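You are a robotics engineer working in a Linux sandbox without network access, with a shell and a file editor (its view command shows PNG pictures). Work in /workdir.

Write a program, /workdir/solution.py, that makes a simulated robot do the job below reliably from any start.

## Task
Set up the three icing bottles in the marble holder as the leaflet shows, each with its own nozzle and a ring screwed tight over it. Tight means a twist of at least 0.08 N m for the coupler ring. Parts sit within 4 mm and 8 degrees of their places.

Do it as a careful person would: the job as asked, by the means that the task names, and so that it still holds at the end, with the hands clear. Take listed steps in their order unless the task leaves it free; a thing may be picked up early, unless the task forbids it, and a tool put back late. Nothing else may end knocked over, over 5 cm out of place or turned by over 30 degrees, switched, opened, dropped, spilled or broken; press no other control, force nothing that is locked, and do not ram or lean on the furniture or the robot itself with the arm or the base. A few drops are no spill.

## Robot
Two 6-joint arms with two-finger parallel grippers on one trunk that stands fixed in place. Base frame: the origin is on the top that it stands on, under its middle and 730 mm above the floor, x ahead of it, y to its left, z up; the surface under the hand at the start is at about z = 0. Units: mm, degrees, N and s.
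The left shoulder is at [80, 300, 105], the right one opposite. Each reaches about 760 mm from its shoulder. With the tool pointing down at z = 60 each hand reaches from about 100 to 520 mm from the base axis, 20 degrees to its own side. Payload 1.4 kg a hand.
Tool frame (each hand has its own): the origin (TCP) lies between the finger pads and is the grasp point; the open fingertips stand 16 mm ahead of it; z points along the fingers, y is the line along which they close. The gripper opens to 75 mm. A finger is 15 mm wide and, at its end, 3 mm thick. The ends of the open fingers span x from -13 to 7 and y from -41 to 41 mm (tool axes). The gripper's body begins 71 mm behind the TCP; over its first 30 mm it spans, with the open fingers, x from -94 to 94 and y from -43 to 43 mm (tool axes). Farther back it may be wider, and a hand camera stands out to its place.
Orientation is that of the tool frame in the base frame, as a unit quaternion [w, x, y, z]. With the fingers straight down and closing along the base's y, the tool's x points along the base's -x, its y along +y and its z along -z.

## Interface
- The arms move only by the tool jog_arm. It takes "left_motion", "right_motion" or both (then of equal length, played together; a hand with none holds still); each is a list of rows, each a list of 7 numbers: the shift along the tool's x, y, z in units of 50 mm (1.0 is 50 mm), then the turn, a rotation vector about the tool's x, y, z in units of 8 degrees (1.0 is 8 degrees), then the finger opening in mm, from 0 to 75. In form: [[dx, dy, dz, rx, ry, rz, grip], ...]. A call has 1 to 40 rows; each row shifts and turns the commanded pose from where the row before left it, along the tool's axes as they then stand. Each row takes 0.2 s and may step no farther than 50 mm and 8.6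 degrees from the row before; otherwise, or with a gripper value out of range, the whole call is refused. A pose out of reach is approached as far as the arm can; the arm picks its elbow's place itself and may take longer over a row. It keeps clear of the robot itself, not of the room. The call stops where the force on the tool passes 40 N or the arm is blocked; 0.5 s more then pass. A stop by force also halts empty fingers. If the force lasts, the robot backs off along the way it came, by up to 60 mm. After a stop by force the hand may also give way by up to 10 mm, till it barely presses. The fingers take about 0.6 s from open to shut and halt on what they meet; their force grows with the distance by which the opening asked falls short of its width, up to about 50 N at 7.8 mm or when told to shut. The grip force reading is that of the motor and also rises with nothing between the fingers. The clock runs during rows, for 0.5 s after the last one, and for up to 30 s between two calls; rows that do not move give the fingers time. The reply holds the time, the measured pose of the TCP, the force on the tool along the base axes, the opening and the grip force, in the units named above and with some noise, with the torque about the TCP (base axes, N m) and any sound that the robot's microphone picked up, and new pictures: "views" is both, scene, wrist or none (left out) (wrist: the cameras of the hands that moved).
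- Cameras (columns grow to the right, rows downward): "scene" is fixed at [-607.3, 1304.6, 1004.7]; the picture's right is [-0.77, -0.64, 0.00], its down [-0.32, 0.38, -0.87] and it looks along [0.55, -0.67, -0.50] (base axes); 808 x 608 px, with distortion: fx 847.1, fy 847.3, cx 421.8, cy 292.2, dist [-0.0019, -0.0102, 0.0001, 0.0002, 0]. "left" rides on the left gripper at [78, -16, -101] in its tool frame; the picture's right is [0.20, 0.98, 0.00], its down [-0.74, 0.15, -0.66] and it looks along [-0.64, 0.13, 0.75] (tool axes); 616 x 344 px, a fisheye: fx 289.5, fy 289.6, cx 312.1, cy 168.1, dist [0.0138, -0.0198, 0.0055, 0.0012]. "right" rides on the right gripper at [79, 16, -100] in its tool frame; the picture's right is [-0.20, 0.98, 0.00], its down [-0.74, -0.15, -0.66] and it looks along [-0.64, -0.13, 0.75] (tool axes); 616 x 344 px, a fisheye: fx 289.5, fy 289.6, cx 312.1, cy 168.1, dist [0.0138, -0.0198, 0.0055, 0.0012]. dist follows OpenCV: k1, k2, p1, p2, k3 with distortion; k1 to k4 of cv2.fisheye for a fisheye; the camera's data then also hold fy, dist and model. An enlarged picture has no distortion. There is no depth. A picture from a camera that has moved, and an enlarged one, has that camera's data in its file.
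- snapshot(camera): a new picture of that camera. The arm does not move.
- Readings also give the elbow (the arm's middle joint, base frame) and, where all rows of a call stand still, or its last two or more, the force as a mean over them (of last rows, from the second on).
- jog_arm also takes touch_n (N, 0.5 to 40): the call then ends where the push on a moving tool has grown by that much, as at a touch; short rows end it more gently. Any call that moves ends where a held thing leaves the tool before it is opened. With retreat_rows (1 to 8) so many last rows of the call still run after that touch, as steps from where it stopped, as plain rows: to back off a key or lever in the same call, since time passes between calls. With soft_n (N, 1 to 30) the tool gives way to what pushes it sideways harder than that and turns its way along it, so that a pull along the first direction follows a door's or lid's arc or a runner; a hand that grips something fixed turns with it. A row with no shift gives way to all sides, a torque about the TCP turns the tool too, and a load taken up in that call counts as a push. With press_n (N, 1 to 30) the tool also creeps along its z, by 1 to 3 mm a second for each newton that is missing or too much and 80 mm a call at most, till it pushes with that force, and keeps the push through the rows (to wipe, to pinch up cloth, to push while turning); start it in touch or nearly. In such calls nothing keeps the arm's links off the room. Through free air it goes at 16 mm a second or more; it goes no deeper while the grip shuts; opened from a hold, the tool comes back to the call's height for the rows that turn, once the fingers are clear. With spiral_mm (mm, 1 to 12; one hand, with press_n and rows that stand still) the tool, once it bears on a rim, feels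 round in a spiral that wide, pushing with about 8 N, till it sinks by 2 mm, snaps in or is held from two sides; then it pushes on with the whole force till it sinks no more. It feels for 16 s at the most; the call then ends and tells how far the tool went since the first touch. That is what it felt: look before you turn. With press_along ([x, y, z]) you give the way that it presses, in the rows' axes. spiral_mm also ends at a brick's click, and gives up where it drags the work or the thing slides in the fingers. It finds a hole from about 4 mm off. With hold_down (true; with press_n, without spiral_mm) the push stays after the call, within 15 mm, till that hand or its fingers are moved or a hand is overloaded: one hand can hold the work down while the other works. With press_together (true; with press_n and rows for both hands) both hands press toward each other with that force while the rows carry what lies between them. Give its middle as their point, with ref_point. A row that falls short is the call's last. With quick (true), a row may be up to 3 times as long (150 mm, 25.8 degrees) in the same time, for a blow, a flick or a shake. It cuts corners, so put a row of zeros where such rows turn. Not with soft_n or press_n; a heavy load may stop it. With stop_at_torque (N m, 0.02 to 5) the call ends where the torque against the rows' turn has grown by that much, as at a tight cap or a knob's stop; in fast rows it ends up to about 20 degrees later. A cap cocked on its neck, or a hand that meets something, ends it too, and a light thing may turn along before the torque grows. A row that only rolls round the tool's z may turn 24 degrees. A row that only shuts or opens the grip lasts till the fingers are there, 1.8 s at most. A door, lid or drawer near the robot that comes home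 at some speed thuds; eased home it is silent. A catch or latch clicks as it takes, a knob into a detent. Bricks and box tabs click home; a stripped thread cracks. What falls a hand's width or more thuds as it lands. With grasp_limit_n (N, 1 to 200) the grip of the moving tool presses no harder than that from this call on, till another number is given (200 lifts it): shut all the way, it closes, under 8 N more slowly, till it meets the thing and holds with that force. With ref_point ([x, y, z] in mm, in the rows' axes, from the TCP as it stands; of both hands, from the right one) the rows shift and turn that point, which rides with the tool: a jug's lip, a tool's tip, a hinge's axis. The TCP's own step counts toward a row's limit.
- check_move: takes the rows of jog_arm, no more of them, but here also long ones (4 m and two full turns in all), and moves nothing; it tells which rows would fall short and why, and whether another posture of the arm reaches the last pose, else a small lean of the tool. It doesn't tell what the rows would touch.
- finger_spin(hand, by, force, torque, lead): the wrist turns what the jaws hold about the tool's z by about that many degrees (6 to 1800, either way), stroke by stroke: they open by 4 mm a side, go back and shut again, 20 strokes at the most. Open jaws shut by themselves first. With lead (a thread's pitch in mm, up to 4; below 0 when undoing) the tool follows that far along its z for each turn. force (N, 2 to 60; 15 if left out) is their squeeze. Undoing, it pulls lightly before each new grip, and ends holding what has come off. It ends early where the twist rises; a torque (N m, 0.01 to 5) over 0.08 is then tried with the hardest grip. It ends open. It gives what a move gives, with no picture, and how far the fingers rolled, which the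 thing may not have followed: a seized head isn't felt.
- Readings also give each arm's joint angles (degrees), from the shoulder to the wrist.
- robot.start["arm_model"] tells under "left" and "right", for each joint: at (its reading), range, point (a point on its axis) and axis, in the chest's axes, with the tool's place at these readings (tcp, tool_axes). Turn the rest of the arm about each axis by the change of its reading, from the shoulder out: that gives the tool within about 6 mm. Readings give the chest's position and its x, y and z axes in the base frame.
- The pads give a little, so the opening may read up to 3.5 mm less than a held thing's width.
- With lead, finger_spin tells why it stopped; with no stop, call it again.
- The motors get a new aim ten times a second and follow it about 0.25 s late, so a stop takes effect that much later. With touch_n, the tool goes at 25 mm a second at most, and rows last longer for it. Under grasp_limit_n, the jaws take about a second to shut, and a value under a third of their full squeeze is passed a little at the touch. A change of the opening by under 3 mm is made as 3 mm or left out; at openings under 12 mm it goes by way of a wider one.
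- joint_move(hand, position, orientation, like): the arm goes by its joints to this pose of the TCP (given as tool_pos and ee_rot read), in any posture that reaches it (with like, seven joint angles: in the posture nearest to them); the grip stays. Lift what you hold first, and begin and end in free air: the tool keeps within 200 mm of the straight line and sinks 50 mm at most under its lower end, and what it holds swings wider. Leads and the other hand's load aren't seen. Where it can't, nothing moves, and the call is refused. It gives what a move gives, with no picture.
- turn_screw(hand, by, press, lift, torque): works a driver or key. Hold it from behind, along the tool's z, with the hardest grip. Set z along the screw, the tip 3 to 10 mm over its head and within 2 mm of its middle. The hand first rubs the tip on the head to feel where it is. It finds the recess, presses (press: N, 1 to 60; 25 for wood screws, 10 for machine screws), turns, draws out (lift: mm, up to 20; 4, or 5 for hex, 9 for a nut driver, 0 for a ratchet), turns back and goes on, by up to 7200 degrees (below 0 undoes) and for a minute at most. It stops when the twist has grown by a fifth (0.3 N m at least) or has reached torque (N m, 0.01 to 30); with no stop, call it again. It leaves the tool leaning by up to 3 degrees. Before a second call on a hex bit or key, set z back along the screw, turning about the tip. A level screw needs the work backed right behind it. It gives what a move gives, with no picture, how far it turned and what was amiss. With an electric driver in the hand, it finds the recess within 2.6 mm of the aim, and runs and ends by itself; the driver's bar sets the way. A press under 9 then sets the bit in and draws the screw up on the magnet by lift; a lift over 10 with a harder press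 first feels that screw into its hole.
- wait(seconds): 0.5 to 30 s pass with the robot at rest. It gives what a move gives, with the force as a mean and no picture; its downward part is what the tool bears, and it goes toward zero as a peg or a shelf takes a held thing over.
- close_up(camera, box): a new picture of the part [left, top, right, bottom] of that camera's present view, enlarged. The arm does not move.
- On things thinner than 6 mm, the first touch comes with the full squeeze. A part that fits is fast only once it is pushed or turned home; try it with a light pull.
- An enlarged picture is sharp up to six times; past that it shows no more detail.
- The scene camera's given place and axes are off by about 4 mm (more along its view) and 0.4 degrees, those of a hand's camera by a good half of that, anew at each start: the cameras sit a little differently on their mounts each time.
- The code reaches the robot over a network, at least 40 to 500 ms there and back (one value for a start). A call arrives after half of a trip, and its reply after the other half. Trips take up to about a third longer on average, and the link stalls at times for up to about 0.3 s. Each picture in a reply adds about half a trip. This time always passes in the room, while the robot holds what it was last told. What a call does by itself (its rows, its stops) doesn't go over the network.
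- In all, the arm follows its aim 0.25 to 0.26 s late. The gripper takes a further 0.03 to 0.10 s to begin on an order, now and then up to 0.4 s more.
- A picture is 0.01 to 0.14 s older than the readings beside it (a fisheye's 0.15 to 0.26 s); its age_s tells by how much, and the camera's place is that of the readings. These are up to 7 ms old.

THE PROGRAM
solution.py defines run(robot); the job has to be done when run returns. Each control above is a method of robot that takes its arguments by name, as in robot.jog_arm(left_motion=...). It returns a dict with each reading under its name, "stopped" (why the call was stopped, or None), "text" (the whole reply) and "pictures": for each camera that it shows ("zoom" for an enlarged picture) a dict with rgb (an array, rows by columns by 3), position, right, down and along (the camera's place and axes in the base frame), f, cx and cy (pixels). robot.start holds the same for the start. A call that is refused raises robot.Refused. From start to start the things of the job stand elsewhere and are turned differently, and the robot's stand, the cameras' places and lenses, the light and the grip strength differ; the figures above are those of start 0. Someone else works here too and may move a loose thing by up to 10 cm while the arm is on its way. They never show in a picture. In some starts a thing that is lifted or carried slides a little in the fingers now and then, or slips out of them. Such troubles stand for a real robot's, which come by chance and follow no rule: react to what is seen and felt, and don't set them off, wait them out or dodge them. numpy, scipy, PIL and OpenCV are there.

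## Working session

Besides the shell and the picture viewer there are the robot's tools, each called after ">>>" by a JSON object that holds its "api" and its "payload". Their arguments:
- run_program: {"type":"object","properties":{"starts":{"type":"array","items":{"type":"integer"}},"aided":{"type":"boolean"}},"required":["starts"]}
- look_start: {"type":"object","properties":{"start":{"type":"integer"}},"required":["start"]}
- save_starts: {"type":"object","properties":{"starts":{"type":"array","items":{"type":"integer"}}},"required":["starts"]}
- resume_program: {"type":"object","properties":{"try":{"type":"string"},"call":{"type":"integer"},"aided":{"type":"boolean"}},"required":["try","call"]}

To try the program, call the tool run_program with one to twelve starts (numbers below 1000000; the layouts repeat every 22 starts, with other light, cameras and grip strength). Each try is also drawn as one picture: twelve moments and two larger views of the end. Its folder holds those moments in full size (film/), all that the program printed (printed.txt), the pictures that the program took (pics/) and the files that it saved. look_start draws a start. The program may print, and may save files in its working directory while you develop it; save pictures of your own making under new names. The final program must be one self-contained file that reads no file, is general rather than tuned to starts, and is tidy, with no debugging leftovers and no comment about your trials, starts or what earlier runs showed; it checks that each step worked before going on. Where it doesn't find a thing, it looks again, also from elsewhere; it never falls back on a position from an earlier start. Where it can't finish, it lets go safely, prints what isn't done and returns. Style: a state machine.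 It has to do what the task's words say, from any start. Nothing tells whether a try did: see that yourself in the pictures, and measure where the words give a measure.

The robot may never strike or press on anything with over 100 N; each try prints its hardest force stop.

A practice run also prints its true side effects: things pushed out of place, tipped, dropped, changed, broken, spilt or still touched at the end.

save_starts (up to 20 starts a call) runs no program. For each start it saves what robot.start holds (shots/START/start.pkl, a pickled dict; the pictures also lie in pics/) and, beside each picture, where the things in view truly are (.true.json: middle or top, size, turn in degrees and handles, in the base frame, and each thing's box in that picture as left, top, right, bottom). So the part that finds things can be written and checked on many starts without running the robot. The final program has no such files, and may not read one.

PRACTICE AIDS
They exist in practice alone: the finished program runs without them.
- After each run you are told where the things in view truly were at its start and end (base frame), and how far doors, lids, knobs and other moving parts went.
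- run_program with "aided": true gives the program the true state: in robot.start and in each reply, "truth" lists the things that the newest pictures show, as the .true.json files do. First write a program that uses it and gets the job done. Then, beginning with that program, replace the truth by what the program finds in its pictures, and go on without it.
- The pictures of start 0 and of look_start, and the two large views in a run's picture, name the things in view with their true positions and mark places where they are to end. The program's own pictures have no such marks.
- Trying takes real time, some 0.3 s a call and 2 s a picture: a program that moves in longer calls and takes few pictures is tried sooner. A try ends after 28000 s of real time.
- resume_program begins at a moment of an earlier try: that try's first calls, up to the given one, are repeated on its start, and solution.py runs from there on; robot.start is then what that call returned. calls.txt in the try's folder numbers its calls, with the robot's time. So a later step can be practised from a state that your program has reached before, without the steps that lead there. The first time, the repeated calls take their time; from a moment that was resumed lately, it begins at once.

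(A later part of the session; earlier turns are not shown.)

```bash
cd /workdir; cat src/p7_planning.py; cat dev/wrap.py dev/lg.py dev/ed.py
```

```text
# ------------------------------------------------------------------------------ planning

MARGIN = 18.0           # clearance kept on the way
AMPLE = 40.0            # clearance beyond this makes no difference
TRAVEL_HEIGHT = 130.0   # the hand and its load pass over anything that may stand on the table
SET_DOWN_COST = 6.0
ENTRY = {"bottle": 42.0, "nozzle": 22.0, "ring": 58.0}      # a part enters its seat from this high
SYMMETRY = {"bottle": 4, "nozzle": 24, "ring": 24}
FIXTURES = [block for side in SIDES.values() for block in (
    Block.upright(38, 102, 0, 12, at=foot(side)[:2]), Block.post(48, 0, 110, foot(side)[:2]))]
FIXTURES.append(Block.post(52, 0, 70))
SPREADING = (hand_balls(1, 1) - hand_balls(1, 0))[:, 1]     # how the hand's balls move as it opens


@dataclass
class Grip:
    pose: np.ndarray    # of the tool, in the part's frame
    width: float
    opening: float
    force: float
    cost: float


def grips(height, width, opening, force, tilts, arounds=(0,), cost=0.0, shallow=0.0):
    """Pads at this height on the part's axis; with a tilt the camera dips toward the part's foot."""
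    return [Grip(frame(height * UP, turn(2, around * DEG) @ turn(1, (90 - tilt) * DEG) @ FLANGE)
                 @ frame(-PINCH - shallow * UP), width, opening, force,
                 cost + min(((tilt - 15) / 35)**2, 2.5)) for tilt in tilts for around in arounds]


FROM_ABOVE = (-30, -20, -10, 0, 10, 20, 30, 38, 44, 49)
SIDE_ON = (-75, -60, -50, -42, 55, 62, 70, 80, 90)
FROM_BELOW = (131, 137, -125, -131, -137, -160, 180)
GRIPS = {"bottle": grips(70, 42, 70, 25, FROM_ABOVE) + grips(62, 42, 60, 45, SIDE_ON)
         + grips(35, 42, 60, 45, (-120, -105, -90, 105, 120, 132, 141), cost=1)
         + grips(98, 26.5, 50, 45, (30, 40, 50, 60, 68, 74), range(0, 90, 15), 2)
         + grips(102, 26.5, 44, 45, (79, 84), range(0, 90, 6), 2)
         + grips(102, 26.5, 35, 45, (-75, -60, -48, -38, 50, 70, 90, 105, 120), range(0, 90, 15), 5, 3),
         "nozzle": grips(14, 25, 48, 12, FROM_ABOVE) + grips(12, 25, 44, 12, SIDE_ON, shallow=3),
         "ring": grips(14, 36.5, 58, 12, FROM_ABOVE) + grips(11, 36.5, 54, 12, SIDE_ON)
         + grips(4, 36.5, 58, 12, FROM_BELOW)}
SCREW_GRIPS = grips(12, 36.5, 52, 15, range(0, 90, 8))


class Room:
    """The free space of one arm, with its fingers so far open and perhaps with a load."""

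    def __init__(self, arm, blocks, gap, load=None):
        self.arm, self.blocks = arm, blocks + FIXTURES
        self.balls = np.vstack([arm_balls(-arm.side, parked(-arm.side), WIDE_OPEN), MAST_BALLS])
        self.hand = hand_balls(arm.side, gap)
        if load:
            box = np.linspace(load.shape.points.min(0), load.shape.points.max(0), 3).T
            self.hand = np.vstack([self.hand, np.c_[apply(load.value, corners(*box)), np.ones(27)]])

    def clearance(self, joints, wider=0.0):
        """For each row of joints, the least distance to the table, things and the robot itself.

        The fingers may be opened wider, by another amount in each row."""
        poses = link_poses(self.arm.side, joints)
        links, hand = link_balls(poses), place_balls(poses[-1], self.hand)
        hand[:, :len(SPREADING), :3] += SPREADING[:, None] * (poses[-1][:, :3, 1].T * wider).T[:, None]
        balls = np.concatenate([links[:, 3:], hand], 1)
        points, radii = balls[..., :3].reshape(-1, 3), balls[..., 3].ravel()
        # Fingertips and loads are meant to come close to the table.
        above = points[:, 2] - radii
        free = np.minimum(np.where(radii < 5, np.minimum(4 * above + 8, above + 14), above), AMPLE) + radii
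        tree = cKDTree(points, balanced_tree=False, compact_nodes=False)
        for block in self.blocks:
            near = tree.query_ball_point(block.pose[:3, 3], norm(block.half) + 2 * AMPLE)
            free[near] = np.minimum(free[near], block.distance(points[near]))
        for ball in self.balls:
            near = tree.query_ball_point(ball[:3], ball[3] + 2 * AMPLE)
            free[near] = np.minimum(free[near], norm(points[near] - ball[:3], axis=1) - ball[3] - 8)
        upper, bulky = links[:, :len(UPPER_ARM_BALLS), None], hand[:, None, self.hand[:, 3] > 11]
        own = norm(upper[..., :3] - bulky[..., :3], axis=-1) - upper[..., 3] - bulky[..., 3]
        return np.minimum((free - radii).reshape(balls.shape[:2]).min(1), own.min((1, 2)))

    def height(self, joints):
        hand = place_balls(tool_pose(self.arm.side, joints), self.hand)
        return (hand[..., 2] - hand[..., 3]).min(-1)

    def passable(self, start, end, height=-np.inf):
        line = np.linspace(start, end, int(np.abs(end - start).max() / (2 * DEG)) + 3)
        if self.height(line).min() < height:
            return False
        free = self.clearance(line)
        return free.min() >= min(MARGIN, free[0] - 2, free[-1] - 2)

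    def exits(self, joints):
        """Ways up from these joints into free air, each with its cost; the last ones draw the arm in."""
        pose = tool_pose(self.arm.side, joints)
        inward = unit((foot(self.arm.side) - pose[:3, 3]) * (1, 1, 0))
        shifts = np.array([rise * UP + pull * inward for rise in (0, 30, 60, 90, 130, 180)
                           for pull in (0, .6 * rise, 1.5 * rise, -.6 * rise)][3:])
        raised, leans = self.arm.solve(frame(shifts) @ pose, apply(pose, PINCH) + shifts, 60 * DEG)
        raised[0], leans[0] = joints, 0
        ways = [(cost, [stop]) for cost, stop in zip(norm(shifts, axis=1) + 4 * leans / DEG, raised)
                if np.isfinite(cost) and self.passable(joints, stop)]
        drawn_in = np.r_[joints[0], DRAWN_IN[1:]]
        farther = next(([(500 + cost, [stop, drawn_in])] for cost, (stop,) in ways[::-1]
                        if self.passable(stop, drawn_in)), [])
        return [way for way in ways + farther if self.clearance(way[1][-1][None])[0] > MARGIN]

    def route(self, goal):
        """Joint positions that lead from where the arm is up, over and down to the goal."""
        pairs = sorted(itertools.product(self.exits(self.arm.joints), self.exits(goal)),
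                       key=lambda pair: pair[0][0] + pair[1][0])
        for detour in ([], [DRAWN_IN]):
            for (_, rising), (_, sinking) in pairs:
                stops = [rising[-1], *detour, sinking[-1]]
                if all(self.passable(a, b, TRAVEL_HEIGHT) for a, b in zip(stops, stops[1:])):
                    return rising + detour + sinking[::-1] + [goal]
        raise Setback(f"the {self.arm.name} arm has no free way")

    def rate(self, poses, pivots, most, openings):
        """Joints for tool poses, and costs for leaning, strained joints and tight room."""
        joints, leans = self.arm.solve(poses, pivots, most)
        costs, fine = np.full(len(poses), np.inf), np.isfinite(leans)
        if fine.any():
            free = self.clearance(joints[fine], openings[fine])
            spare = np.minimum(joints[fine] - JOINTS_LOW, JOINTS_HIGH - joints[fine])
            strain = (np.clip(1 - spare / (10 * DEG), 0, 1)**2).sum(1) + joints[fine, 4:]**2 @ (.3, .1)
            tight = np.where(free > 0, (np.maximum(18 - free, 0) / 6)**2 + np.maximum(4 - free, 0)**2, np.inf)
            costs[fine] = strain + tight + 8 * (leans[fine] / (most + 1e-6))**2
        return joints, costs


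@dataclass
class Visit:
    """A way to bring a hand to a part's place."""
    cost: float
    arm: Arm
    grip: Grip
    spin: np.ndarray    # the turn by which the part's symmetry is used
    way: np.ndarray     # from the place to where the hand comes in

    def tool(self, part_pose, share=0.0):
        return frame(share * self.way) @ part_pose @ self.spin @ self.grip.pose


def visits(room, pose, choices, symmetry, entry=None):
    """For each grip, all visits to a part: to set it down from the entry's height, or else to
    come at it with it in the camera's view and lift it."""
    spins = turned(2, np.arange(symmetry) * 2 * np.pi / symmetry)
    tools = np.array([pose @ spins @ grip.pose for grip in choices]).reshape(-1, 4, 4)
    pivots = tools[:, :3, 3] + tools[:, :3, :3] @ PINCH
    if entry:
        pivots[:], ways = pose[:3, 3], np.tile(entry * UP, (len(tools), 1))
        stations = [(0 * ways, 12), (ways / 2, 20), (ways, 24)]
    else:
        dipped = tools[:, 2:3, 0] < 0
        ways = unit(UP - 4 * tools[:, :3, 2] * dipped)
        ways *= np.clip((TRAVEL_HEIGHT + 10 - pivots[:, 2:]) / np.maximum(ways[:, 2:], .1), 70, 130)
        stations = [(0 * ways, 0), (0 * ways + 40 * UP, 28), (.4 * ways, 20), (ways, 28)]
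    costs, openings = np.zeros(len(tools)), np.repeat([grip.opening for grip in choices], symmetry)
    for shifts, most in stations:
        alive = np.flatnonzero(np.isfinite(costs))
        _, rated = room.rate(frame(shifts[alive]) @ tools[alive], (pivots + shifts)[alive],
                             most * DEG, openings[alive])
        costs[alive] = np.hypot(costs[alive], rated)
    return [[Visit(costs[k] + grip.cost, room.arm, grip, spin, ways[k])
             for k, spin in enumerate(spins, index * symmetry)] for index, grip in enumerate(choices)]


def cheapest(options):
    return min(options, key=lambda option: option.cost)


@dataclass
class Transfer:
    cost: float
    part: Thing
    pick: Visit
    place: Visit
    target: np.ndarray
    pocket: str = None      # none where the part is only set down on the table


def plan_transfer(world, part, pocket, hold=None, set_down=False):
    """The first move of the cheapest way to a part's seat, if need be by way of the table.

    A part that is in a hand already starts from that hold."""
    choices = ([hold] if hold else []) + GRIPS[part.kind]

    def best_visits(pose, entry=None, left_out=()):
        return [cheapest(options) for arm in world.arms for options in
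                visits(world.room(arm, 0, [part, *left_out]), pose, choices, SYMMETRY[part.kind], entry)]

    def link(picks, places, target, further=0.0, into=None):
        return cheapest([Transfer(pick.cost + place.cost + further, part, pick, place, target, into)
                         for pick, place in zip(picks, places)])

    seat = world.seat(part.kind, pocket)
    there = best_visits(seat, ENTRY[part.kind], world.stack(pocket))
    here = best_visits(part.pose) if not hold else [
        replace(visit, cost=0 if visit.grip is hold and visit.arm is part.carrier else np.inf)
        for visit in there]
    options = [link(here, there, seat, np.inf if set_down else 0, pocket)]
    if options[0].cost > cheapest(here).cost + cheapest(there).cost + SET_DOWN_COST:
        spots = [(spot, best_visits(spot, 30), best_visits(spot)) for spot in world.free_spots(part)]
        to_go = [link(picks, there, seat).cost for _, _, picks in spots]
        to_go = [min([cost] + [link(picks, places, spot, rest + SET_DOWN_COST).cost
                               for (spot, places, _), rest in zip(spots, to_go)])
                 for (_, _, picks), cost in zip(spots, to_go)]
        options += [link(here, places, spot, rest + SET_DOWN_COST)
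                    for (spot, places, _), rest in zip(spots, to_go)]
    return cheapest(options)


@dataclass
class Strokes:
    """The hand comes in by the visit and swings about the ring from back to forth, clockwise."""
    cost: float
    visit: Visit
    back: float
    forth: float


def plan_strokes(world, ring):
    count, options = 48, []
    openings = np.full(count, SCREW_GRIPS[0].opening)
    for arm in world.arms:
        room = world.room(arm, 0, world.stack(ring.pocket))
        for around in visits(room, ring.pose, SCREW_GRIPS, count):
            tools = np.array([visit.tool(frame(-4 * UP) @ ring.pose) for visit in around])
            joints, costs = room.rate(tools, tools[:, :3, 3], 0, openings)
            costs = np.maximum(costs, room.rate(frame(7 * UP) @ tools, tools[:, :3, 3], 0, openings)[1])
            smooth = np.abs(joints - np.roll(joints, 1, axis=0)).max(1) < 25 * DEG
            for index, visit in enumerate(around):
                fine = np.roll(smooth & (costs < 1.5 * costs.min() + 1.5), -index)
                back = np.cumprod(fine[:10]).sum() - 1
                forth = np.cumprod(fine[:-10:-1]).sum()
                if fine[0] and back + forth:
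                    options.append(Strokes(visit.cost + 30 / (back + forth), visit,
                                           back * 2 * np.pi / count, -forth * 2 * np.pi / count))
    if not options or np.isinf(cheapest(options).cost):
        raise Setback(f"no hand can turn the ring on the {ring.pocket} bottle")
    return cheapest(options)


def viewpoint(world, arm, points, distance, facing=UP):
    """Joints, in free air and unlike earlier ones, from which the hand's camera sees the points best."""
    joints = world.random.uniform((-120, -35, -55, 20, -45, -70), (120, 55, 40, 82, 45, 70), (6000, 6)) * DEG
    cameras = tool_pose(arm.side, joints) @ arm.camera.value
    rays = points - cameras[:, None, :3, 3]
    right, down, along = np.moveaxis(unit(rays) @ cameras[:, :3, :3], -1, 0)
    # The fingers fill the lower middle of the picture.
    in_view = (along > .62) & (down > -.5) & (down < .3 * np.abs(right) - .14)
    worth = in_view * np.clip(-unit(rays) @ facing, 0, .7) * np.exp(-np.log(norm(rays, axis=-1) / distance)**2)
    score = worth.mean(1)
    for earlier in arm.viewpoints:
        score *= np.tanh(norm(joints - earlier, axis=1) / (45 * DEG))
    best = np.argsort(-score)[:600]
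    room = world.room(arm, WIDE_OPEN)
    safe = (room.height(joints[best]) > TRAVEL_HEIGHT + 15) & (room.clearance(joints[best]) > AMPLE - 5)
    return (score[best[safe][0]], joints[best[safe][0]]) if safe.any() else (0.0, None)




# ======================= development wrapper (not part of the solution)
import pickle as _pk, time as _time, traceback as _tb, os as _os
np.set_printoptions(precision=1,suppress=True,linewidth=220)
_log=open('log.txt','w');_S={'truth':[],'n':0,'clock':0,'views':0,'job':None,'note':[]}
def _L(*a): _print(*a,file=_log,flush=True)
_print=print
def print(*a): _L('PRINT',*a)
def _true(th,pose):
    c=[t for t in _S['truth'] if all(k in t['name'] for k in th.name.split())]
    if not c: return None
    return min(c,key=lambda t:norm(t['centre']-apply(pose,th.shape.middle)))
def _err(th,pose=None):
    pose=th.pose if pose is None else pose;t=_true(th,pose)
    if t is None: return '?'
    dy=(heading(pose)/DEG-t['yaw']+45)%90-45 if th.kind in('bottle','holder','leaflet') else 0
    return '%s y%.0f lean %.0f/%s'%(apply(pose,th.shape.middle)-t['centre'],dy,lean(pose)/DEG,t.get('tilt'))
class _Robot:
    def __init__(s,r): s.r=r;s.start=r.start;s.Refused=r.Refused;_S['truth']=r.start.get('truth',[]);_os.makedirs('views',exist_ok=True)
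    def __getattr__(s,n):
        def call(**k):
            r=getattr(s.r,n)(**k);_S['n']+=1;_S['clock']=r.get('clock',_S['clock'])
            if r.get('pictures'):
                _S['pic']=list(r['pictures'].values())[0]
                if 'truth' in r: _S['truth']=r['truth']
            if n=='jog_arm':
                h='left' if 'left_motion' in k else 'right'
                _L('   #%d %.0fs %s %drows'%(_S['n'],r['clock'],h[0],len(k[h+'_motion'])),r[h+'_tool_pos'],'F',r[h+'_ft_force'],'Tz',r[h+'_wrist_torque'][2],'gap',r[h+'_finger_gap'],'STOP '+r['stopped'] if r['stopped'] else '',*['SOUND %s'%r[x] for x in r if 'sound' in x or 'heard' in x])
            return r
        return call
def _wrap(cls,name,after):
    f=getattr(cls,name)
    def g(self,*a,**k):
        r=f(self,*a,**k);after(self,r,*a);return r
    g.__name__=name;setattr(cls,name,g)
def _view(w,v,*a):
    if v is None: return
    _S['views']+=1;v.id=_S['views'];_L('  VIEW %d call %d'%(v.id,_S['n']),'scene' if v.camera is w.scene else v.camera.carrier.name)
    p=dict(_S['pic']);p['rgb']=cv2.imencode('.png',p['rgb'])[1]
    _pk.dump(dict(pic=p,lens=v.lens,scale=v.focal[0]/p['f'],cam='scene' if v.camera is w.scene else v.camera.carrier.name,truth=_S['truth'],spread=w.belief.spread.astype(np.float64),values=[u.value for u in w.belief.unknowns],state=_S.get('state'),
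        things=[(t.trust,t.pocket,t.carrier and t.carrier.name,t.fallen) for t in w.things],arms=[(a.reading,a.gap) for a in w.arms]),open('views/%03d.pkl'%v.id,'wb'))
for _n in('hand_view','scene_view','close_view'): _wrap(World,_n,_view)
def _sight(w,s,v,th,*a): _S['last']=s
_wrap(World,'sight',_sight)
def _obs(w,r,v,th,*a):
    s=_S.pop('last',None)
    if s and s.shown>0: _L('    OBS',th.name,'P' if th.pocket else 'H' if th.carrier else 'T',r,'m%.2f s%.2f p%.2f z%.1f'%(s.match,s.shown,s.paint,s.surprise),'d%.0f'%norm(th.pose[:3,3]-v.eye),_err(th))
_wrap(World,'observe',_obs)
_wrap(World,'accept',lambda w,r,v,th,s,*a:_S.update(acc=s))
_wrap(World,'discover',lambda w,r,v,th,*a:r and _L('    FOUND',th.name,'m%.2f s%.2f'%(_S['acc'].match,_S['acc'].shown),th.pose[:3,3],_err(th)))
_wrap(World,'find_mount',lambda w,r,v,a:_L('    MOUNT m%.2f'%_S['last'].match,offset(a.camera.value,camera_mount(a.side))*[1,1,1,57,57,57]))
def _state(name):
    f=getattr(Job,name)
    def g(self):
        m=self.move;_S['state']=name;x=''
        if name in('approach','carry'): x='%s %s tilt %.0f w%.0f cost %.1f -> %s %s'%(m.part.name,m.pick.arm.name,np.arctan2(-m.pick.grip.pose[2,0],-m.pick.grip.pose[2,2])/DEG,m.pick.grip.width,m.cost,m.pocket,m.target[:3,3])
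        _L('STATE',name,'call',_S['n'],'cpu %.0f'%_time.process_time(),x)
        return f(self)
    g.__name__=name;setattr(Job,name,g)
for _n in('raise_hands','calibrate','search','choose','approach','grasp','carry','insert','release','verify','screw','engage','tighten','unscrew','inspect','recover','finish','give_up','put_back'):
    if hasattr(Job,_n): _state(_n)
_DROP={}  #INJECT
_rng=np.random.default_rng()
def _inject():
    f=Job.carry
    def carry(self):
        m=self.move;arm=m.place.arm
        if not getattr(m.part,'_dropped',0) and _rng.random()<_DROP.get(m.part.kind,0):
            m.part._dropped=1;pose,pivot=self.over_target(m.place.way[2]+12)
            q=arm.solve(pose[None],apply(pose,pivot)[None],35*DEG,DEG)[0][0]
            path=arm.paced(np.vstack([arm.joints,self.world.room(arm,arm.gap).route(q)]),20)
            arm.travel(path[:1+int(len(path)*.75*_rng.random()**1.5)]);_L('PRINT inject drop',m.part.name,m.part.pose[:3,3])
            arm.set_grip(arm.gap+12);arm.set_grip(0);raise Setback('injected')
        m.part._dropped=1
        return f(self)
    Job.carry=carry
    g=Job.choose
    def choose(self):
        if _DROP.get('stop') and sum(bool(p.pocket) for p in self.world.parts)>=_DROP['stop']: return self.finish
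        return g(self)
    Job.choose=choose
    if _DROP.get('noscrew'):
        def engage(self): self.tight.add(self.pocket);return self.choose
        Job.engage=engage
_inject()
def run(robot):
    j=Job(_Robot(robot))
    try: j.run()
    except Exception: _L('CRASH',_tb.format_exc());_print('CRASH')
    _L('END tight',len(j.tight),'setbacks',j.setbacks,'cpu %.0f'%_time.process_time(),[(a.zero.value/DEG,a.drag/DEG) for a in j.world.arms])
    _print('tight',len(j.tight),'setbacks',j.setbacks)
import sys,re,glob
# lg.py RUN [pattern] [from_view to_view]
for path in sorted(glob.glob('/workdir/runs/%s*/log.txt'%sys.argv[1])) if '_' not in sys.argv[1] else ['/workdir/runs/%s/log.txt'%sys.argv[1]]:
    pat=sys.argv[2] if len(sys.argv)>2 else 'PRINT|False|CRASH|Error'
    lo,hi=(int(sys.argv[3]),int(sys.argv[4])) if len(sys.argv)>4 else (0,9999)
    v=0;print('==',path.split('/')[-2]);last=None
    for l in open(path):
        m=re.match(r'\s+VIEW (\d+)',l)
        if m: v=int(m.group(1))
        if lo<=v<=hi and re.search(pat,l):
            t=re.sub(r'\s+',' ',l).strip().replace('; the commanded pose is now the measured one','')[:175]
            if t!=last: print('v%d'%v,t)
            last=t
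def sub(path,a,b,count=1):
    path='/workdir/src/'+[f for f in __import__('os').listdir('/workdir/src') if f.startswith(path)][0] if '/' not in path else path
    s=open(path).read()
    assert a in s,(path,a)
    open(path,'w').write(s.replace(a,b,count))
def between(path,a,b,new):
    path='/workdir/src/'+[f for f in __import__('os').listdir('/workdir/src') if f.startswith(path)][0] if '/' not in path else path
    s=open(path).read();i=s.index(a);j=s.index(b,i) if b else len(s)
    open(path,'w').write(s[:i]+new+s[j:])
```

```bash
cd /workdir/dev; python lg.py 017 | cut -c1-170; tail -15 ../runs/017_start15/log.txt | cut -c1-200
```

```text
== 017_start15
v27 OBS yellow bottle H False m0.34 s0.31 p1.00 z3.0 d143 [ 4.8 2.9 -0.1] y1 lean 0/0
v35 OBS green bottle P False m0.51 s0.27 p1.00 z0.9 d565 [6.2 4.4 0.1] y1 lean 0/0
v37 OBS yellow bottle P False m0.52 s0.33 p1.00 z1.3 d481 [ 5. 4.9 -0.2] y0 lean 0/0
v37 OBS green bottle P False m0.48 s0.28 p1.00 z0.4 d569 [6.1 4.2 0.1] y0 lean 0/0
v39 OBS yellow bottle P False m0.44 s0.33 p1.00 z0.7 d479 [ 5.1 5.1 -0.1] y0 lean 0/0
v68 PRINT turned 779.4878869389073 2 6.259044548835021
v71 OBS ring H False m0.81 s0.86 p0.25 z1.4 d139 [ 3.5 5.6 -0.7] y0 lean 0/0
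v77 PRINT Setback in verify: the ring does not sit in its place
v78 OBS black nozzle P False m0.55 s0.28 p0.31 z0.9 d479 [ 5.1 4.4 -0.2] y0 lean 0/0
v81 OBS ring T False m0.21 s1.00 p0.29 z2.0 d278 [-133.5 28.5 -62.3] y0 lean 95/8
v91 OBS ring T False m0.18 s0.83 p0.00 z1.2 d261 [-13.7 51.2 -52.7] y0 lean 91/0
v93 OBS ring T False m0.11 s0.74 p0.24 z1.1 d258 [ -8.9 -33. -60.2] y0 lean 82/8
v100 OBS ring T False m0.21 s0.77 p0.60 z1.3 d236 [-13.6 51.3 -52.6] y0 lean 91/0
v103 PRINT Setback in search: not found: ring
v104 OBS ring T False m0.19 s0.61 p0.00 z3.9 d284 [-33.7 -41.2 -62. ] y0 lean 89/8
v106 OBS black nozzle P False m0.73 s0.71 p0.19 z0.7 d418 [ 6.3 4.5 -0.5] y0 lean 0/0
v107 OBS ring T False m0.53 s1.00 p1.00 z1.0 d255 [-125.7 -20.5 -64.1] y0 lean 89/8
v108 OBS black nozzle P False m0.76 s0.69 p0.17 z0.6 d417 [ 6.3 4.5 -0.5] y0 lean 0/0
v112 OBS black nozzle P False m0.52 s0.56 p0.55 z1.7 d155 [ 6.4 4.5 -0.5] y0 lean 0/0
v112 PRINT Setback in insert: the holder is not where it was
v114 OBS pink bottle P False m0.48 s0.28 p0.77 z0.8 d328 [ 6.7 4.3 -0.5] y1 lean 0/0
v115 OBS ring T False m0.25 s1.00 p0.72 z2.6 d264 [-124.8 -19.9 -63.9] y0 lean 88/8
v116 OBS ring T False m0.35 s0.89 p0.62 z2.4 d314 [-124.7 -19.9 -63.9] y0 lean 88/8
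v118 OBS ring T False m0.49 s0.91 p1.00 z3.5 d239 [-35.1 -40.1 -61.1] y0 lean 88/8
v118 OBS black nozzle P False m0.44 s0.34 p0.77 z0.5 d222 [ 6.5 4.4 -0.6] y0 lean 0/0
v119 OBS ring T False m0.23 s1.00 p0.45 z3.8 d289 [-124.3 -39.6 -62.6] y0 lean 92/8
v120 OBS black nozzle P False m0.74 s0.70 p0.29 z0.3 d508 [ 6.5 4.3 -0.6] y0 lean 0/0
v122 OBS yellow bottle P False m0.53 s0.48 p0.60 z2.4 d611 [ 6.2 4.6 -0.5] y0 lean 0/0
v123 OBS yellow bottle P False m0.32 s0.62 p0.82 z1.3 d294 [ 6.2 4.7 -0.5] y0 lean 0/0
v128 OBS yellow bottle T False m0.38 s0.79 p0.12 z2.9 d236 [ 33.2 -6. -14.3] y-28 lean 98/0
v128 OBS black nozzle T False m0.19 s0.64 p0.13 z2.9 d319 [111.2 -16.9 -85.2] y0 lean 102/0
v129 OBS green bottle P False m0.44 s0.28 p0.53 z0.4 d1234 [ 6.9 5.1 -0.5] y2 lean 0/0
v138 PRINT Setback in search: not found: yellow bottle, green bottle, ring, black nozzle
v140 OBS green bottle P False m0.43 s0.28 p0.54 z0.5 d387 [ 7. 5. -0.5] y2 lean 0/0
v140 OBS ring T False m0.28 s0.76 p0.52 z2.8 d292 [ 1. -11.1 -62.4] y0 lean 90/8
v140 OBS black nozzle T False m0.76 s0.83 p0.16 z2.5 d294 [-12.2 -2.9 -86.7] y0 lean 102/0
v142 OBS ring T False m0.29 s0.97 p0.51 z1.4 d360 [-113.9 -52.6 -63. ] y0 lean 91/8
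v143 OBS yellow bottle T False m0.55 s0.72 p0.89 z2.4 d365 [9.5 6.1 0.8] y-13 lean 5/0
v143 OBS black nozzle T False m0.09 s0.86 p0.00 z1.1 d440 [ 170.1 83.2 -127.5] y0 lean 112/0
v145 OBS yellow bottle T False m0.30 s0.63 p0.01 z4.3 d281 [29.9 2.7 -5.6] y-23 lean 88/0
v147 OBS yellow bottle T False m0.25 s0.80 p0.30 z2.3 d256 [32.7 0.3 -8.4] y-29 lean 92/0
v148 OBS green bottle T False m0.25 s0.72 p0.20 z3.5 d430 [ 36.1 15.6 -15.1] y24 lean 98/0
v148 OBS ring T False m0.23 s1.00 p0.46 z3.2 d354 [-23.5 44.7 -59.7] y0 lean 83/8
v148 OBS black nozzle T False m0.55 s0.62 p0.00 z2.5 d440 [ 72.6 14.5 -84.5] y0 lean 98/0
v149 OBS ring T False m0.43 s1.00 p0.00 z5.1 d1030 [-124. -9.9 -62.5] y0 lean 92/8
v150 OBS yellow bottle T False m0.69 s0.81 p0.37 z1.2 d1113 [ 34.2 2.6 -16.4] y-18 lean 100/0
v161 OBS black nozzle T False m0.09 s0.86 p0.00 z0.9 d349 [162.4 -24.6 -83.4] y0 lean 94/0
v164 OBS black nozzle T False m0.46 s1.00 p0.51 z3.7 d272 [-0.7 -3.6 2.4] y0 lean 3/0
v164 PRINT Setback in search: not found: yellow bottle, green bottle, ring, black nozzle
v166 OBS green bottle T False m0.23 s0.61 p0.25 z1.9 d365 [ 34.4 3.1 -12.9] y-14 lean 96/0
v166 OBS black nozzle T False m0.52 s1.00 p0.64 z4.8 d291 [-2.4 16.1 3. ] y0 lean 4/0
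v167 OBS ring T False m0.24 s0.74 p0.60 z3.4 d315 [-40.6 1.1 -53.7] y0 lean 91/0
v167 OBS black nozzle T False m0.42 s1.00 p0.66 z3.2 d268 [ 0.2 -2.6 1.7] y0 lean 2/0
v169 OBS black nozzle T False m0.23 s1.00 p0.00 z1.7 d386 [ 15.4 -23.7 -1.7] y0 lean 2/0
v172 OBS black nozzle T False m0.54 s1.00 p0.76 z2.4 d223 [-0.3 6.8 0.6] y0 lean 3/0
v175 OBS yellow bottle T False m0.19 s0.68 p0.21 z4.3 d370 [ 31.7 -1.4 -14.8] y-23 lean 100/0
v175 OBS green bottle T False m0.18 s0.66 p0.29 z0.9 d424 [ 35.8 -9.1 -11.8] y-34 lean 95/0
v175 OBS ring T False m0.18 s1.00 p0.00 z2.2 d410 [ 43.1 -78. -100.5] y0 lean 91/8
v175 OBS black nozzle T False m0.52 s1.00 p0.77 z2.8 d337 [1.3 6.4 0.6] y0 lean 3/0
v177 OBS yellow bottle T False m0.37 s0.64 p0.63 z2.7 d656 [ 31.8 -1.4 -14.8] y-23 lean 100/0
v179 OBS yellow bottle T False m0.29 s0.70 p0.38 z2.1 d347 [ 31.9 -1.5 -14.9] y-23 lean 100/0
v187 OBS ring T False m0.25 s1.00 p0.45 z1.5 d418 [-118.4 -53.7 -62.1] y0 lean 89/8
v188 OBS black nozzle T False m0.47 s1.00 p0.68 z2.0 d298 [ 5.7 4.3 -1.9] y0 lean 1/0
v190 OBS ring T False m0.35 s1.00 p0.94 z3.9 d235 [ 0.6 57.6 -52.3] y0 lean 88/0
v190 PRINT Setback in search: not found: yellow bottle, green bottle, ring
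v192 OBS black nozzle T False m0.45 s1.00 p0.65 z1.5 d242 [ 6.1 4.4 -2. ] y0 lean 2/0
v193 OBS ring T False m0.48 s1.00 p0.99 z4.8 d404 [-10.8 47.3 -52.1] y0 lean 91/0
v193 OBS black nozzle T False m0.48 s1.00 p0.66 z1.7 d339 [ 6.1 4.4 -2. ] y0 lean 2/0
v195 OBS green bottle T False m0.23 s0.66 p0.00 z2.8 d340 [25.4 -4. -8.5] y-33 lean 92/0
v195 OBS ring T False m0.43 s0.68 p0.48 z0.8 d344 [ 6.9 5.1 -0.4] y0 lean 1/0
v199 OBS yellow bottle T False m0.32 s0.67 p0.43 z2.8 d387 [ 36. 18.9 -13.9] y20 lean 95/0
v200 OBS yellow bottle T False m0.30 s0.66 p0.19 z3.5 d230 [ 36. 18.8 -13.9] y20 lean 95/0
v201 OBS yellow bottle T False m0.41 s0.83 p0.36 z3.7 d307 [ 36. 18.9 -13.9] y20 lean 95/0
v205 OBS green bottle T False m0.35 s0.76 p0.52 z4.0 d698 [32. 12.5 -7. ] y22 lean 90/0
v206 OBS green bottle T False m0.42 s0.71 p0.34 z1.7 d651 [ 31. -4.7 -13.8] y-30 lean 97/0
v207 OBS green bottle T False m0.20 s0.61 p0.49 z2.0 d341 [ 29.4 2.7 -12.6] y-10 lean 96/0
v207 OBS black nozzle T False m0.14 s1.00 p0.00 z0.5 d395 [184.5 58.1 -73.9] y0 lean 3/0
v208 OBS pink bottle P False m0.49 s0.30 p0.75 z0.8 d293 [ 6.9 4.3 -0.9] y1 lean 0/0
v208 OBS yellow bottle T False m0.32 s0.87 p0.22 z2.1 d275 [ 31.7 1.5 -10. ] y-15 lean 93/0
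v209 OBS ring T False m0.18 s1.00 p0.43 z2.2 d417 [-130.3 -14.5 -58.3] y0 lean 91/8
v211 PRINT Setback in search: not found: yellow bottle, green bottle, ring, black nozzle
v213 OBS ring T False m0.30 s1.00 p0.64 z0.9 d416 [-130.3 -14.6 -58.3] y0 lean 91/8
v216 OBS black nozzle T False m0.12 s1.00 p0.00 z1.1 d1259 [ 155.4 171.2 -125.7] y0 lean 107/0
v217 OBS yellow bottle T False m0.35 s0.93 p0.10 z2.8 d284 [ 33.9 2.5 -16.6] y-18 lean 100/0
v217 OBS black nozzle T False m0.14 s0.66 p0.00 z1.6 d373 [163.2 -25. -84.6] y0 lean 98/0
v218 OBS green bottle T False m0.14 s0.70 p0.29 z1.0 d573 [37.9 2.3 -8.4] y-17 lean 91/0
v222 OBS black nozzle T False m0.52 s0.91 p0.68 z2.1 d1116 [12.4 2. -3.2] y0 lean 11/0
v223 OBS ring T False m0.45 s0.68 p1.00 z2.6 d1144 [ 20.3 44.1 -68.5] y0 lean 87/8
v223 OBS black nozzle T False m0.54 s0.92 p0.76 z1.8 d1116 [12.4 2. -3.2] y0 lean 11/0
v224 OBS ring T False m0.41 s0.68 p1.00 z2.2 d1144 [ 20.3 44.1 -68.5] y0 lean 87/8
v228 OBS green bottle T False m0.23 s0.71 p0.30 z1.1 d273 [ 30.8 -11.5 -12.3] y-44 lean 95/0
v229 OBS pink bottle P False m0.55 s0.35 p0.86 z0.4 d335 [ 6.9 4.3 -0.8] y1 lean 0/0
v229 OBS black nozzle T False m0.10 s1.00 p0.00 z0.7 d500 [ 72. 159.2 -126.3] y0 lean 109/0
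v235 OBS silver nozzle P False m0.81 s0.34 p0.39 z0.2 d1035 [ 6.2 3.5 -1.4] y0 lean 1/0
v236 OBS silver nozzle P False m0.77 s0.33 p0.40 z0.2 d1035 [ 6.2 3.5 -1.4] y0 lean 1/0
v240 OBS silver nozzle T False m0.49 s1.00 p1.00 z4.2 d433 [-33.5 26. -85.2] y0 lean 100/0
v242 PRINT Setback in search: not found: yellow bottle, ring, black nozzle, silver nozzle
v242 CRASH Traceback (most recent call last):
v242 IndexError: list index out of range
== 017_start21
v9 OBS gold nozzle T False m0.99 s1.00 p0.21 z0.9 d310 [ 3.5 -0.1 -0.1] y0 lean 0/0
v10 OBS gold nozzle T False m0.83 s1.00 p0.35 z2.0 d297 [ 5. 0.7 -0.1] y0 lean 0/0
v39 OBS yellow bottle P False m0.96 s0.53 p0.22 z0.7 d241 [ 3.6 -1. 0.1] y0 lean 0/0
v61 PRINT turned 738.846474582098 2 6.5
v70 PRINT turned 1000.8809854815444 2 6.358164173534078
v78 PRINT Setback in verify: the ring does not sit in its place
v88 OBS leaflet T False m0.55 s0.69 p1.00 z2.4 d1151 ?
v107 OBS ring T False m0.33 s0.82 p0.77 z3.2 d225 [ 9.8 65.3 -62.8] y0 lean 91/9
v108 OBS ring T False m0.19 s1.00 p0.00 z2.7 d271 [ 3. -102.2 -91. ] y0 lean 94/0
v110 OBS ring T False m0.19 s0.97 p0.80 z2.8 d285 [ 19.3 -33.8 -52.5] y0 lean 91/0
v110 PRINT Setback in search: not found: ring
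v113 OBS green bottle P False m0.45 s0.38 p0.89 z0.6 d291 [ 3.7 -0. 0.6] y-0 lean 0/0
v115 OBS ring T False m0.17 s1.00 p0.60 z1.2 d208 [ 26.1 36.5 -63.4] y0 lean 100/9
v115 PRINT Setback in approach: the ring is not where it was
v116 OBS ring T False m0.26 s0.97 p0.59 z2.4 d270 [ 26. 36.5 -63.3] y0 lean 100/9
v119 OBS ring T False m0.26 s0.81 p0.86 z1.9 d255 [ 32.5 49.4 -65.3] y0 lean 95/9
v119 OBS black nozzle P False m1.00 s0.46 p0.01 z0.3 d299 [ 4.4 -0.9 0.5] y0 lean 0/0
v119 PRINT Setback in approach: the ring is not where it was
v120 OBS ring T False m0.22 s1.00 p1.00 z2.4 d304 [ 32.5 49.4 -65.3] y0 lean 95/9
v124 OBS ring T False m0.16 s1.00 p0.15 z2.1 d237 [ 7.7 64.4 -65. ] y0 lean 93/9
v125 OBS green bottle P False m0.80 s0.36 p0.08 z1.2 d327 [3.9 0.2 0.5] y-0 lean 0/0
v125 OBS ring T False m0.16 s1.00 p0.11 z0.7 d296 [-28.6 50. -62.8] y0 lean 98/9
v128 OBS green bottle P False m0.37 s0.26 p0.72 z0.8 d278 [4. 0.4 0.5] y-0 lean 0/0
v129 OBS ring T False m0.19 s0.87 p0.61 z1.3 d240 [-36.5 -37.4 -54.1] y0 lean 101/0
v130 OBS green bottle P False m0.49 s0.26 p0.74 z0.7 d280 [3.9 0.5 0.5] y-0 lean 0/0
v130 OBS ring T False m0.55 s0.90 p0.99 z2.5 d221 [-36.5 -37.4 -54.1] y0 lean 101/0
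v130 PRINT Setback in approach: the ring is not where it was
v132 OBS ring T False m0.38 s0.62 p0.97 z3.5 d239 [-36.5 -37.4 -54.1] y0 lean 101/0
v134 OBS ring T False m0.24 s1.00 p0.31 z1.0 d230 [-40.5 -39.8 -60.2] y0 lean 84/9
v135 OBS ring T False m0.40 s0.78 p0.00 z3.4 d293 [ -1.8 -29.1 -53.2] y0 lean 96/0
v136 OBS ring T False m0.22 s1.00 p0.52 z1.9 d258 [-43. -30.7 -62.3] y0 lean 93/9
v141 OBS ring T False m0.29 s1.00 p0.64 z3.6 d169 [-46. 16.8 -62.7] y0 lean 96/9
v141 PRINT Setback in approach: the ring is not where it was
v142 OBS ring T False m0.27 s1.00 p0.80 z2.1 d285 [-46. 16.8 -62.7] y0 lean 96/9
v145 OBS ring T False m0.28 s0.92 p0.07 z4.0 d322 [ 28.7 -36. -63.3] y0 lean 97/9
v147 OBS ring T False m0.52 s0.88 p0.76 z3.8 d240 [ 12.8 38.2 -63.4] y0 lean 98/9
v152 OBS ring T False m0.20 s0.63 p0.00 z2.4 d249 [ 10.3 66.2 -62.7] y0 lean 91/9
v153 OBS ring T False m0.28 s0.91 p0.87 z3.3 d237 [ 16.1 35.6 -62.2] y0 lean 89/9
v154 OBS ring T False m0.19 s0.65 p0.00 z0.9 d235 [-23.6 -87.9 -90.9] y0 lean 92/0
v167 OBS ring T False m0.31 s1.00 p0.60 z4.2 d227 [-26.6 38. -62.6] y0 lean 96/9
v167 PRINT Setback in search: not found: ring
v172 OBS ring T False m0.29 s0.97 p0.00 z3.1 d217 [ 10.1 65.9 -62.8] y0 lean 91/9
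v173 OBS ring T False m0.38 s1.00 p0.66 z4.8 d244 [ 8. 43.6 -61.2] y0 lean 88/9
v190 OBS ring T False m0.26 s0.90 p0.00 z2.0 d264 [ 10.1 66.1 -62.8] y0 lean 91/9
v193 OBS ring T False m0.46 s0.89 p1.00 z5.3 d238 [ 33.1 44.4 -61.8] y0 lean 90/9
v193 OBS gold nozzle P False m0.50 s0.93 p0.68 z2.2 d180 [4.4 0.6 0.1] y0 lean 0/0
v193 PRINT Setback in search: not found: ring, gold nozzle
v193 PRINT Not done, green: its ring is not on
== 017_start3
v4 OBS silver nozzle T False m0.52 s1.00 p0.96 z0.5 d1307 [ 112.4 -204.5 -0. ] y0 lean 0/0
v24 PRINT Setback in carry: the left arm was stopped: stopped in row 12 (left hand): the held thing left the tool
v26 OBS yellow bottle T False m0.93 s0.79 p0.15 z1.0 d279 [-0.6 0.9 0. ] y-1 lean 0/0
v68 PRINT turned 732.9956713889967 2 6.478260555876346
v77 PRINT turned 734.2685027153816 2 5.311317405173185
v86 PRINT turned 731.763921897865 2 5.807278408113078
== 017_start34
v16 OBS pink bottle T False m0.84 s0.82 p0.00 z0.7 d1122 [-1.8 8.2 0. ] y1 lean 0/0
v18 OBS pink bottle T False m0.84 s0.82 p0.00 z0.7 d1122 [-1.7 8.2 0. ] y1 lean 0/0
v43 PRINT Setback in carry: the left arm was stopped: stopped in row 8 (left hand): the held thing left the tool
v86 PRINT Setback in approach: the silver nozzle is not where it was
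v118 OBS green bottle P False m0.43 s0.28 p0.92 z0.6 d561 [ 2.1 9.2 -0.3] y1 lean 0/0
v121 PRINT Setback in approach: the silver nozzle is not where it was
v136 PRINT Not done, pink: its nozzle is not on, its ring is not on
v136 PRINT Not done, yellow: its ring is not on
v136 PRINT Not done, green: its ring is not on
    return f(self)
  File "solution.py", line 1859, in give_up
    self.move = plan_transfer(self.world, held, self.pocket, hold, set_down=True)
                ~~~~~~~~~~~~~^^^^^^^^^^^^^^^^^^^^^^^^^^^^^^^^^^^^^^^^^^^^^^^^^^^^
  File "solution.py", line 1109, in plan_transfer
    seat = world.seat(part.kind, pocket)
  File "solution.py", line 1219, in seat
    base, place = self.base(kind, pocket)
                  ~~~~~~~~~^^^^^^^^^^^^^^
  File "solution.py", line 1216, in base
    return self.stack(pocket)[0], frame(SEAT_HEIGHT[kind] * UP)
           ~~~~~~~~~~~~~~~~~~^^^
IndexError: list index out of range

END tight 1 setbacks 8 cpu 458 [(array([-0.3,  0.8, -1.3,  0.4,  2. ,  1.4]), array([0.1, 0.3, 0.3, 0.3, 0.4, 0.6])), (array([ 0.9,  0.8, -1.2, -0.5, -1.3, -0.4]), array([0.1, 0.4, 0.7, 0.3, 0.4, 0.4]
```

```bash
cd /workdir/dev; export OMP_NUM_THREADS=1 OPENBLAS_NUM_THREADS=1; python lg.py 017_start21 '.' 73 78 | cut -c1-150; python lg.py 017_start15 'STATE|#|ring' 72 75 | cut -c1-150; rm -f ../out/a.png; python show.py 017_start21 75 76 77 78
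```

```text
== 017_start21
v73 VIEW 73 call 338 left
v73 OBS ring H True m0.98 s0.78 p0.84 z0.6 d136 [ 2.1 -0.2 1.7] y0 lean 0/0
v73 STATE carry call 338 cpu 38 ring left tilt 30 w36 cost 0.5 -> green [326.4 -30.1 106.7]
v73 #339 814s l 16rows [318.6, -24.9, 200.6] F [0.4, 0.0, 1.2] Tz 0.02 gap 36.6
v73 #340 814s l 1rows [318.6, -24.9, 200.6] F [0.6, 0.2, -1.0] Tz -0.01 gap 36.6
v74 VIEW 74 call 340 left
v74 OBS ring H True m0.85 s0.78 p0.85 z0.1 d136 [ 2.5 0.7 -0.6] y0 lean 0/1
v74 OBS holder T True m0.86 s0.30 p0.88 z0.8 d310 [ 4.4 -0.5 0.1] y-0 lean 0/0
v74 OBS green bottle P None m0.95 s0.06 p1.00 z0.3 d265 [4.3 0. 0.1] y0 lean 0/0
v74 OBS gold nozzle P True m0.94 s0.66 p1.00 z1.1 d180 [4.1 0.1 0.1] y0 lean 0/0
v74 STATE insert call 340 cpu 39
v74 #341 816s l 4rows [317.6, -22.4, 180.7] F [-1.1, 1.4, 0.1] Tz -0.01 gap 36.6
v74 #342 818s l 3rows [319.5, -23.3, 179.4] F [-1.0, 0.8, -1.8] Tz 0.0 gap 36.6
v74 #343 819s l 1rows [319.4, -23.4, 179.5] F [-0.4, -0.4, -0.6] Tz 0.0 gap 36.6
v75 VIEW 75 call 343 left
v75 OBS ring H True m0.82 s0.78 p0.80 z0.1 d136 [4.1 0.7 0.7] y0 lean 0/0
v75 OBS holder T True m0.92 s0.33 p0.86 z0.5 d294 [ 4.4 -0.6 0.1] y-0 lean 0/0
v75 OBS green bottle P None m1.00 s0.20 p1.00 z0.5 d248 [4.2 0. 0.1] y0 lean 0/0
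v75 OBS gold nozzle P True m0.96 s0.51 p1.00 z0.6 d166 [4. 0.2 0.1] y0 lean 0/0
v75 #344 821s l 5rows [320.0, -23.4, 161.1] F [1.3, -1.4, 0.4] Tz 0.01 gap 36.6
v75 #345 823s l 6rows [319.8, -23.1, 142.7] F [-0.2, 0.1, -0.3] Tz 0.0 gap 36.6
v75 #346 825s l 4rows [320.4, -22.1, 131.9] F [0.3, -0.9, 0.5] Tz 0.05 gap 36.6
v75 #347 826s l 4rows [321.1, -23.9, 131.3] F [-0.4, -0.6, 1.8] Tz 0.02 gap 36.6
v75 STATE release call 347 cpu 39
v75 #348 828s l 4rows [320.8, -23.5, 127.3] F [0.2, 0.5, 1.7] Tz 0.02 gap 54.6
v75 #349 830s l 7rows [320.4, -23.1, 186.8] F [0.7, 0.3, 0.0] Tz 0.02 gap 54.6
v75 STATE verify call 349 cpu 39
v75 #350 832s l 1rows [320.4, -23.1, 186.7] F [0.6, 0.1, -0.4] Tz 0.02 gap 54.6
v76 VIEW 76 call 350 left
v76 OBS holder T True m0.99 s0.31 p0.86 z0.8 d298 [ 4.4 -0.6 0.1] y-0 lean 0/0
v76 OBS green bottle P None m1.00 s0.06 p1.00 z0.4 d253 [4.3 0. 0.1] y-1 lean 0/0
v76 OBS ring H True m0.96 s0.67 p0.98 z2.5 d172 [ 4.2 -0.6 -0.7] y0 lean 7/9
v76 #351 836s l 18rows [220.1, 391.4, 297.0] F [-0.3, 0.1, -0.6] Tz -0.03 gap 54.6
v76 #352 841s r 18rows [328.0, 36.3, 280.0] F [-0.9, -0.7, 0.2] Tz 0.01 gap 52.3
v76 #353 842s r 1rows [327.9, 36.3, 280.0] F [0.1, -0.8, 0.2] Tz 0.02 gap 52.3
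v77 VIEW 77 call 353 right
v77 OBS holder T None m0.67 s0.05 p1.00 z0.6 d369 [ 4.4 -0.6 0.1] y-0 lean 0/0
v77 OBS ring H True m1.00 s0.50 p0.94 z1.3 d236 [ 4.3 -0.4 -0.4] y0 lean 8/9
v77 #354 847s r 18rows [223.2, -393.2, 298.7] F [-0.3, 0.7, -1.0] Tz -0.05 gap 52.3
v77 #355 853s l 24rows [306.5, -64.2, 300.4] F [-0.2, -0.7, 0.9] Tz 0.01 gap 54.6
v77 #356 854s l 1rows [306.6, -64.2, 300.4] F [-0.1, -0.4, 0.6] Tz -0.02 gap 54.6
v78 VIEW 78 call 356 left
v78 OBS holder T True m0.93 s0.39 p0.89 z1.3 d410 [ 4.5 -0.6 0.1] y-0 lean 0/0
v78 OBS green bottle P None m1.00 s0.21 p1.00 z0.4 d375 [4.3 0. 0.1] y-1 lean 0/0
v78 OBS ring H True m0.86 s0.82 p0.90 z0.5 d278 [ 4.3 -0.1 -0.1] y0 lean 8/9
v78 PRINT Setback in verify: the ring does not sit in its place
v78 STATE recover call 356 cpu 41
v78 #357 855s l 3rows [306.6, -64.1, 300.4] F [0.2, -0.4, 0.1] Tz 0.01 gap 54.6
v78 #358 857s r 3rows [223.1, -393.5, 298.7] F [-0.2, -1.1, -0.1] Tz -0.06 gap 52.3
v78 STATE search call 358 cpu 41
v78 #359 863s l 24rows [220.1, 395.4, 297.8] F [-0.5, -0.3, -0.2] Tz 0.02 gap 54.6
v78 #360 866s r 13rows [227.8, -187.7, 185.4] F [-0.3, -0.4, -0.4] Tz -0.03 gap 52.3
v78 #361 868s r 1rows [227.9, -187.7, 185.4] F [-0.2, 0.0, -0.7] Tz 0.01 gap 52.3
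== 017_start15
v72 OBS ring H True m0.81 s0.86 p0.82 z0.6 d136 [3.6 5. 0. ] y0 lean 2/3
v72 STATE insert call 376 cpu 44
v72 #377 803s r 4rows [565.6, -25.0, 176.0] F [-1.0, -0.9, -1.5] Tz 0.02 gap 35.6
v72 #378 804s r 3rows [566.6, -24.6, 175.8] F [0.8, 0.3, 0.4] Tz -0.03 gap 35.6
v72 #379 805s r 1rows [566.6, -24.6, 175.7] F [0.0, -1.3, -0.5] Tz -0.03 gap 35.6
v73 OBS ring H True m0.91 s0.84 p0.82 z0.1 d136 [3.4 3.5 0. ] y0 lean 1/2
v73 #380 806s r 3rows [567.7, -26.4, 171.3] F [2.3, 0.7, 0.8] Tz -0.01 gap 35.6
v73 #381 808s r 3rows [566.9, -26.8, 175.0] F [-2.6, -1.2, -0.9] Tz 0.04 gap 35.6
v73 #382 808s r 1rows [566.9, -26.8, 175.2] F [-0.2, -1.0, -0.4] Tz -0.03 gap 35.6
v74 OBS ring H True m0.90 s0.84 p0.81 z0.1 d136 [ 2.3 5.2 -0.3] y0 lean 1/2
v74 #383 810s r 5rows [567.2, -27.3, 154.8] F [1.0, 1.0, 0.6] Tz -0.04 gap 35.6
v74 #384 812s r 5rows [566.1, -27.2, 131.2] F [0.8, 0.4, -0.4] Tz -0.01 gap 35.6
v74 #385 813s r 3rows [567.2, -26.1, 126.6] F [1.4, 1.5, 3.2] Tz 0.04 gap 35.6
v74 #386 815s r 4rows [567.7, -26.1, 126.0] F [0.7, 1.1, 3.5] Tz 0.01 gap 35.6
v74 STATE release call 386 cpu 44
v74 #387 816s r 4rows [567.7, -26.1, 125.7] F [1.3, 0.0, 0.8] Tz -0.01 gap 54.6
v74 #388 818s r 7rows [567.9, -26.7, 179.4] F [2.4, 0.3, 0.7] Tz -0.01 gap 54.6
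v74 STATE verify call 388 cpu 44
v74 #389 819s r 1rows [567.9, -26.8, 179.2] F [1.4, 0.4, 0.6] Tz -0.01 gap 54.6
v75 OBS ring H True m0.87 s0.68 p0.99 z3.0 d155 [ 4.3 4.3 -1.1] y0 lean 8/8
v75 #390 823s r 14rows [562.6, -52.9, 264.6] F [-0.7, 0.4, -0.6] Tz 0.03 gap 54.6
v75 #391 824s r 1rows [562.7, -53.1, 264.9] F [-1.3, 0.2, -0.3] Tz -0.02 gap 54.6
```

View /workdir/out/a.png

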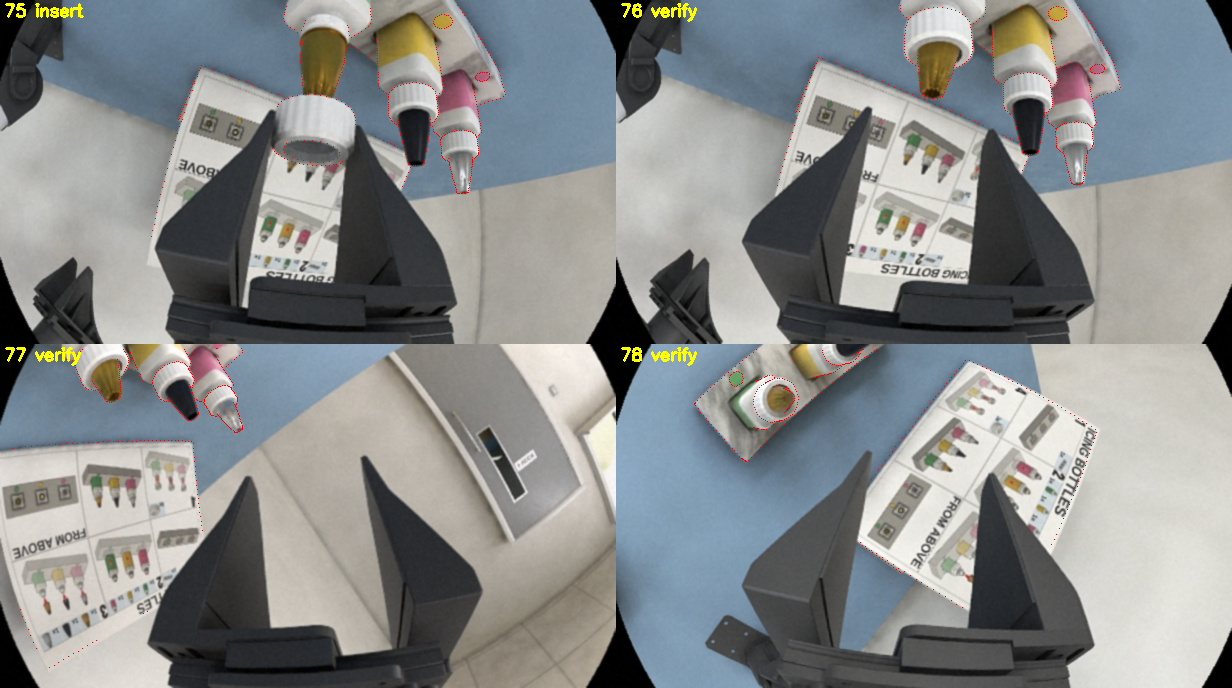

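```bash
cd /workdir; sed -n '/^HOLDER/,$p' src/p2_shapes.py | head -120
```

```text
(no output)
```

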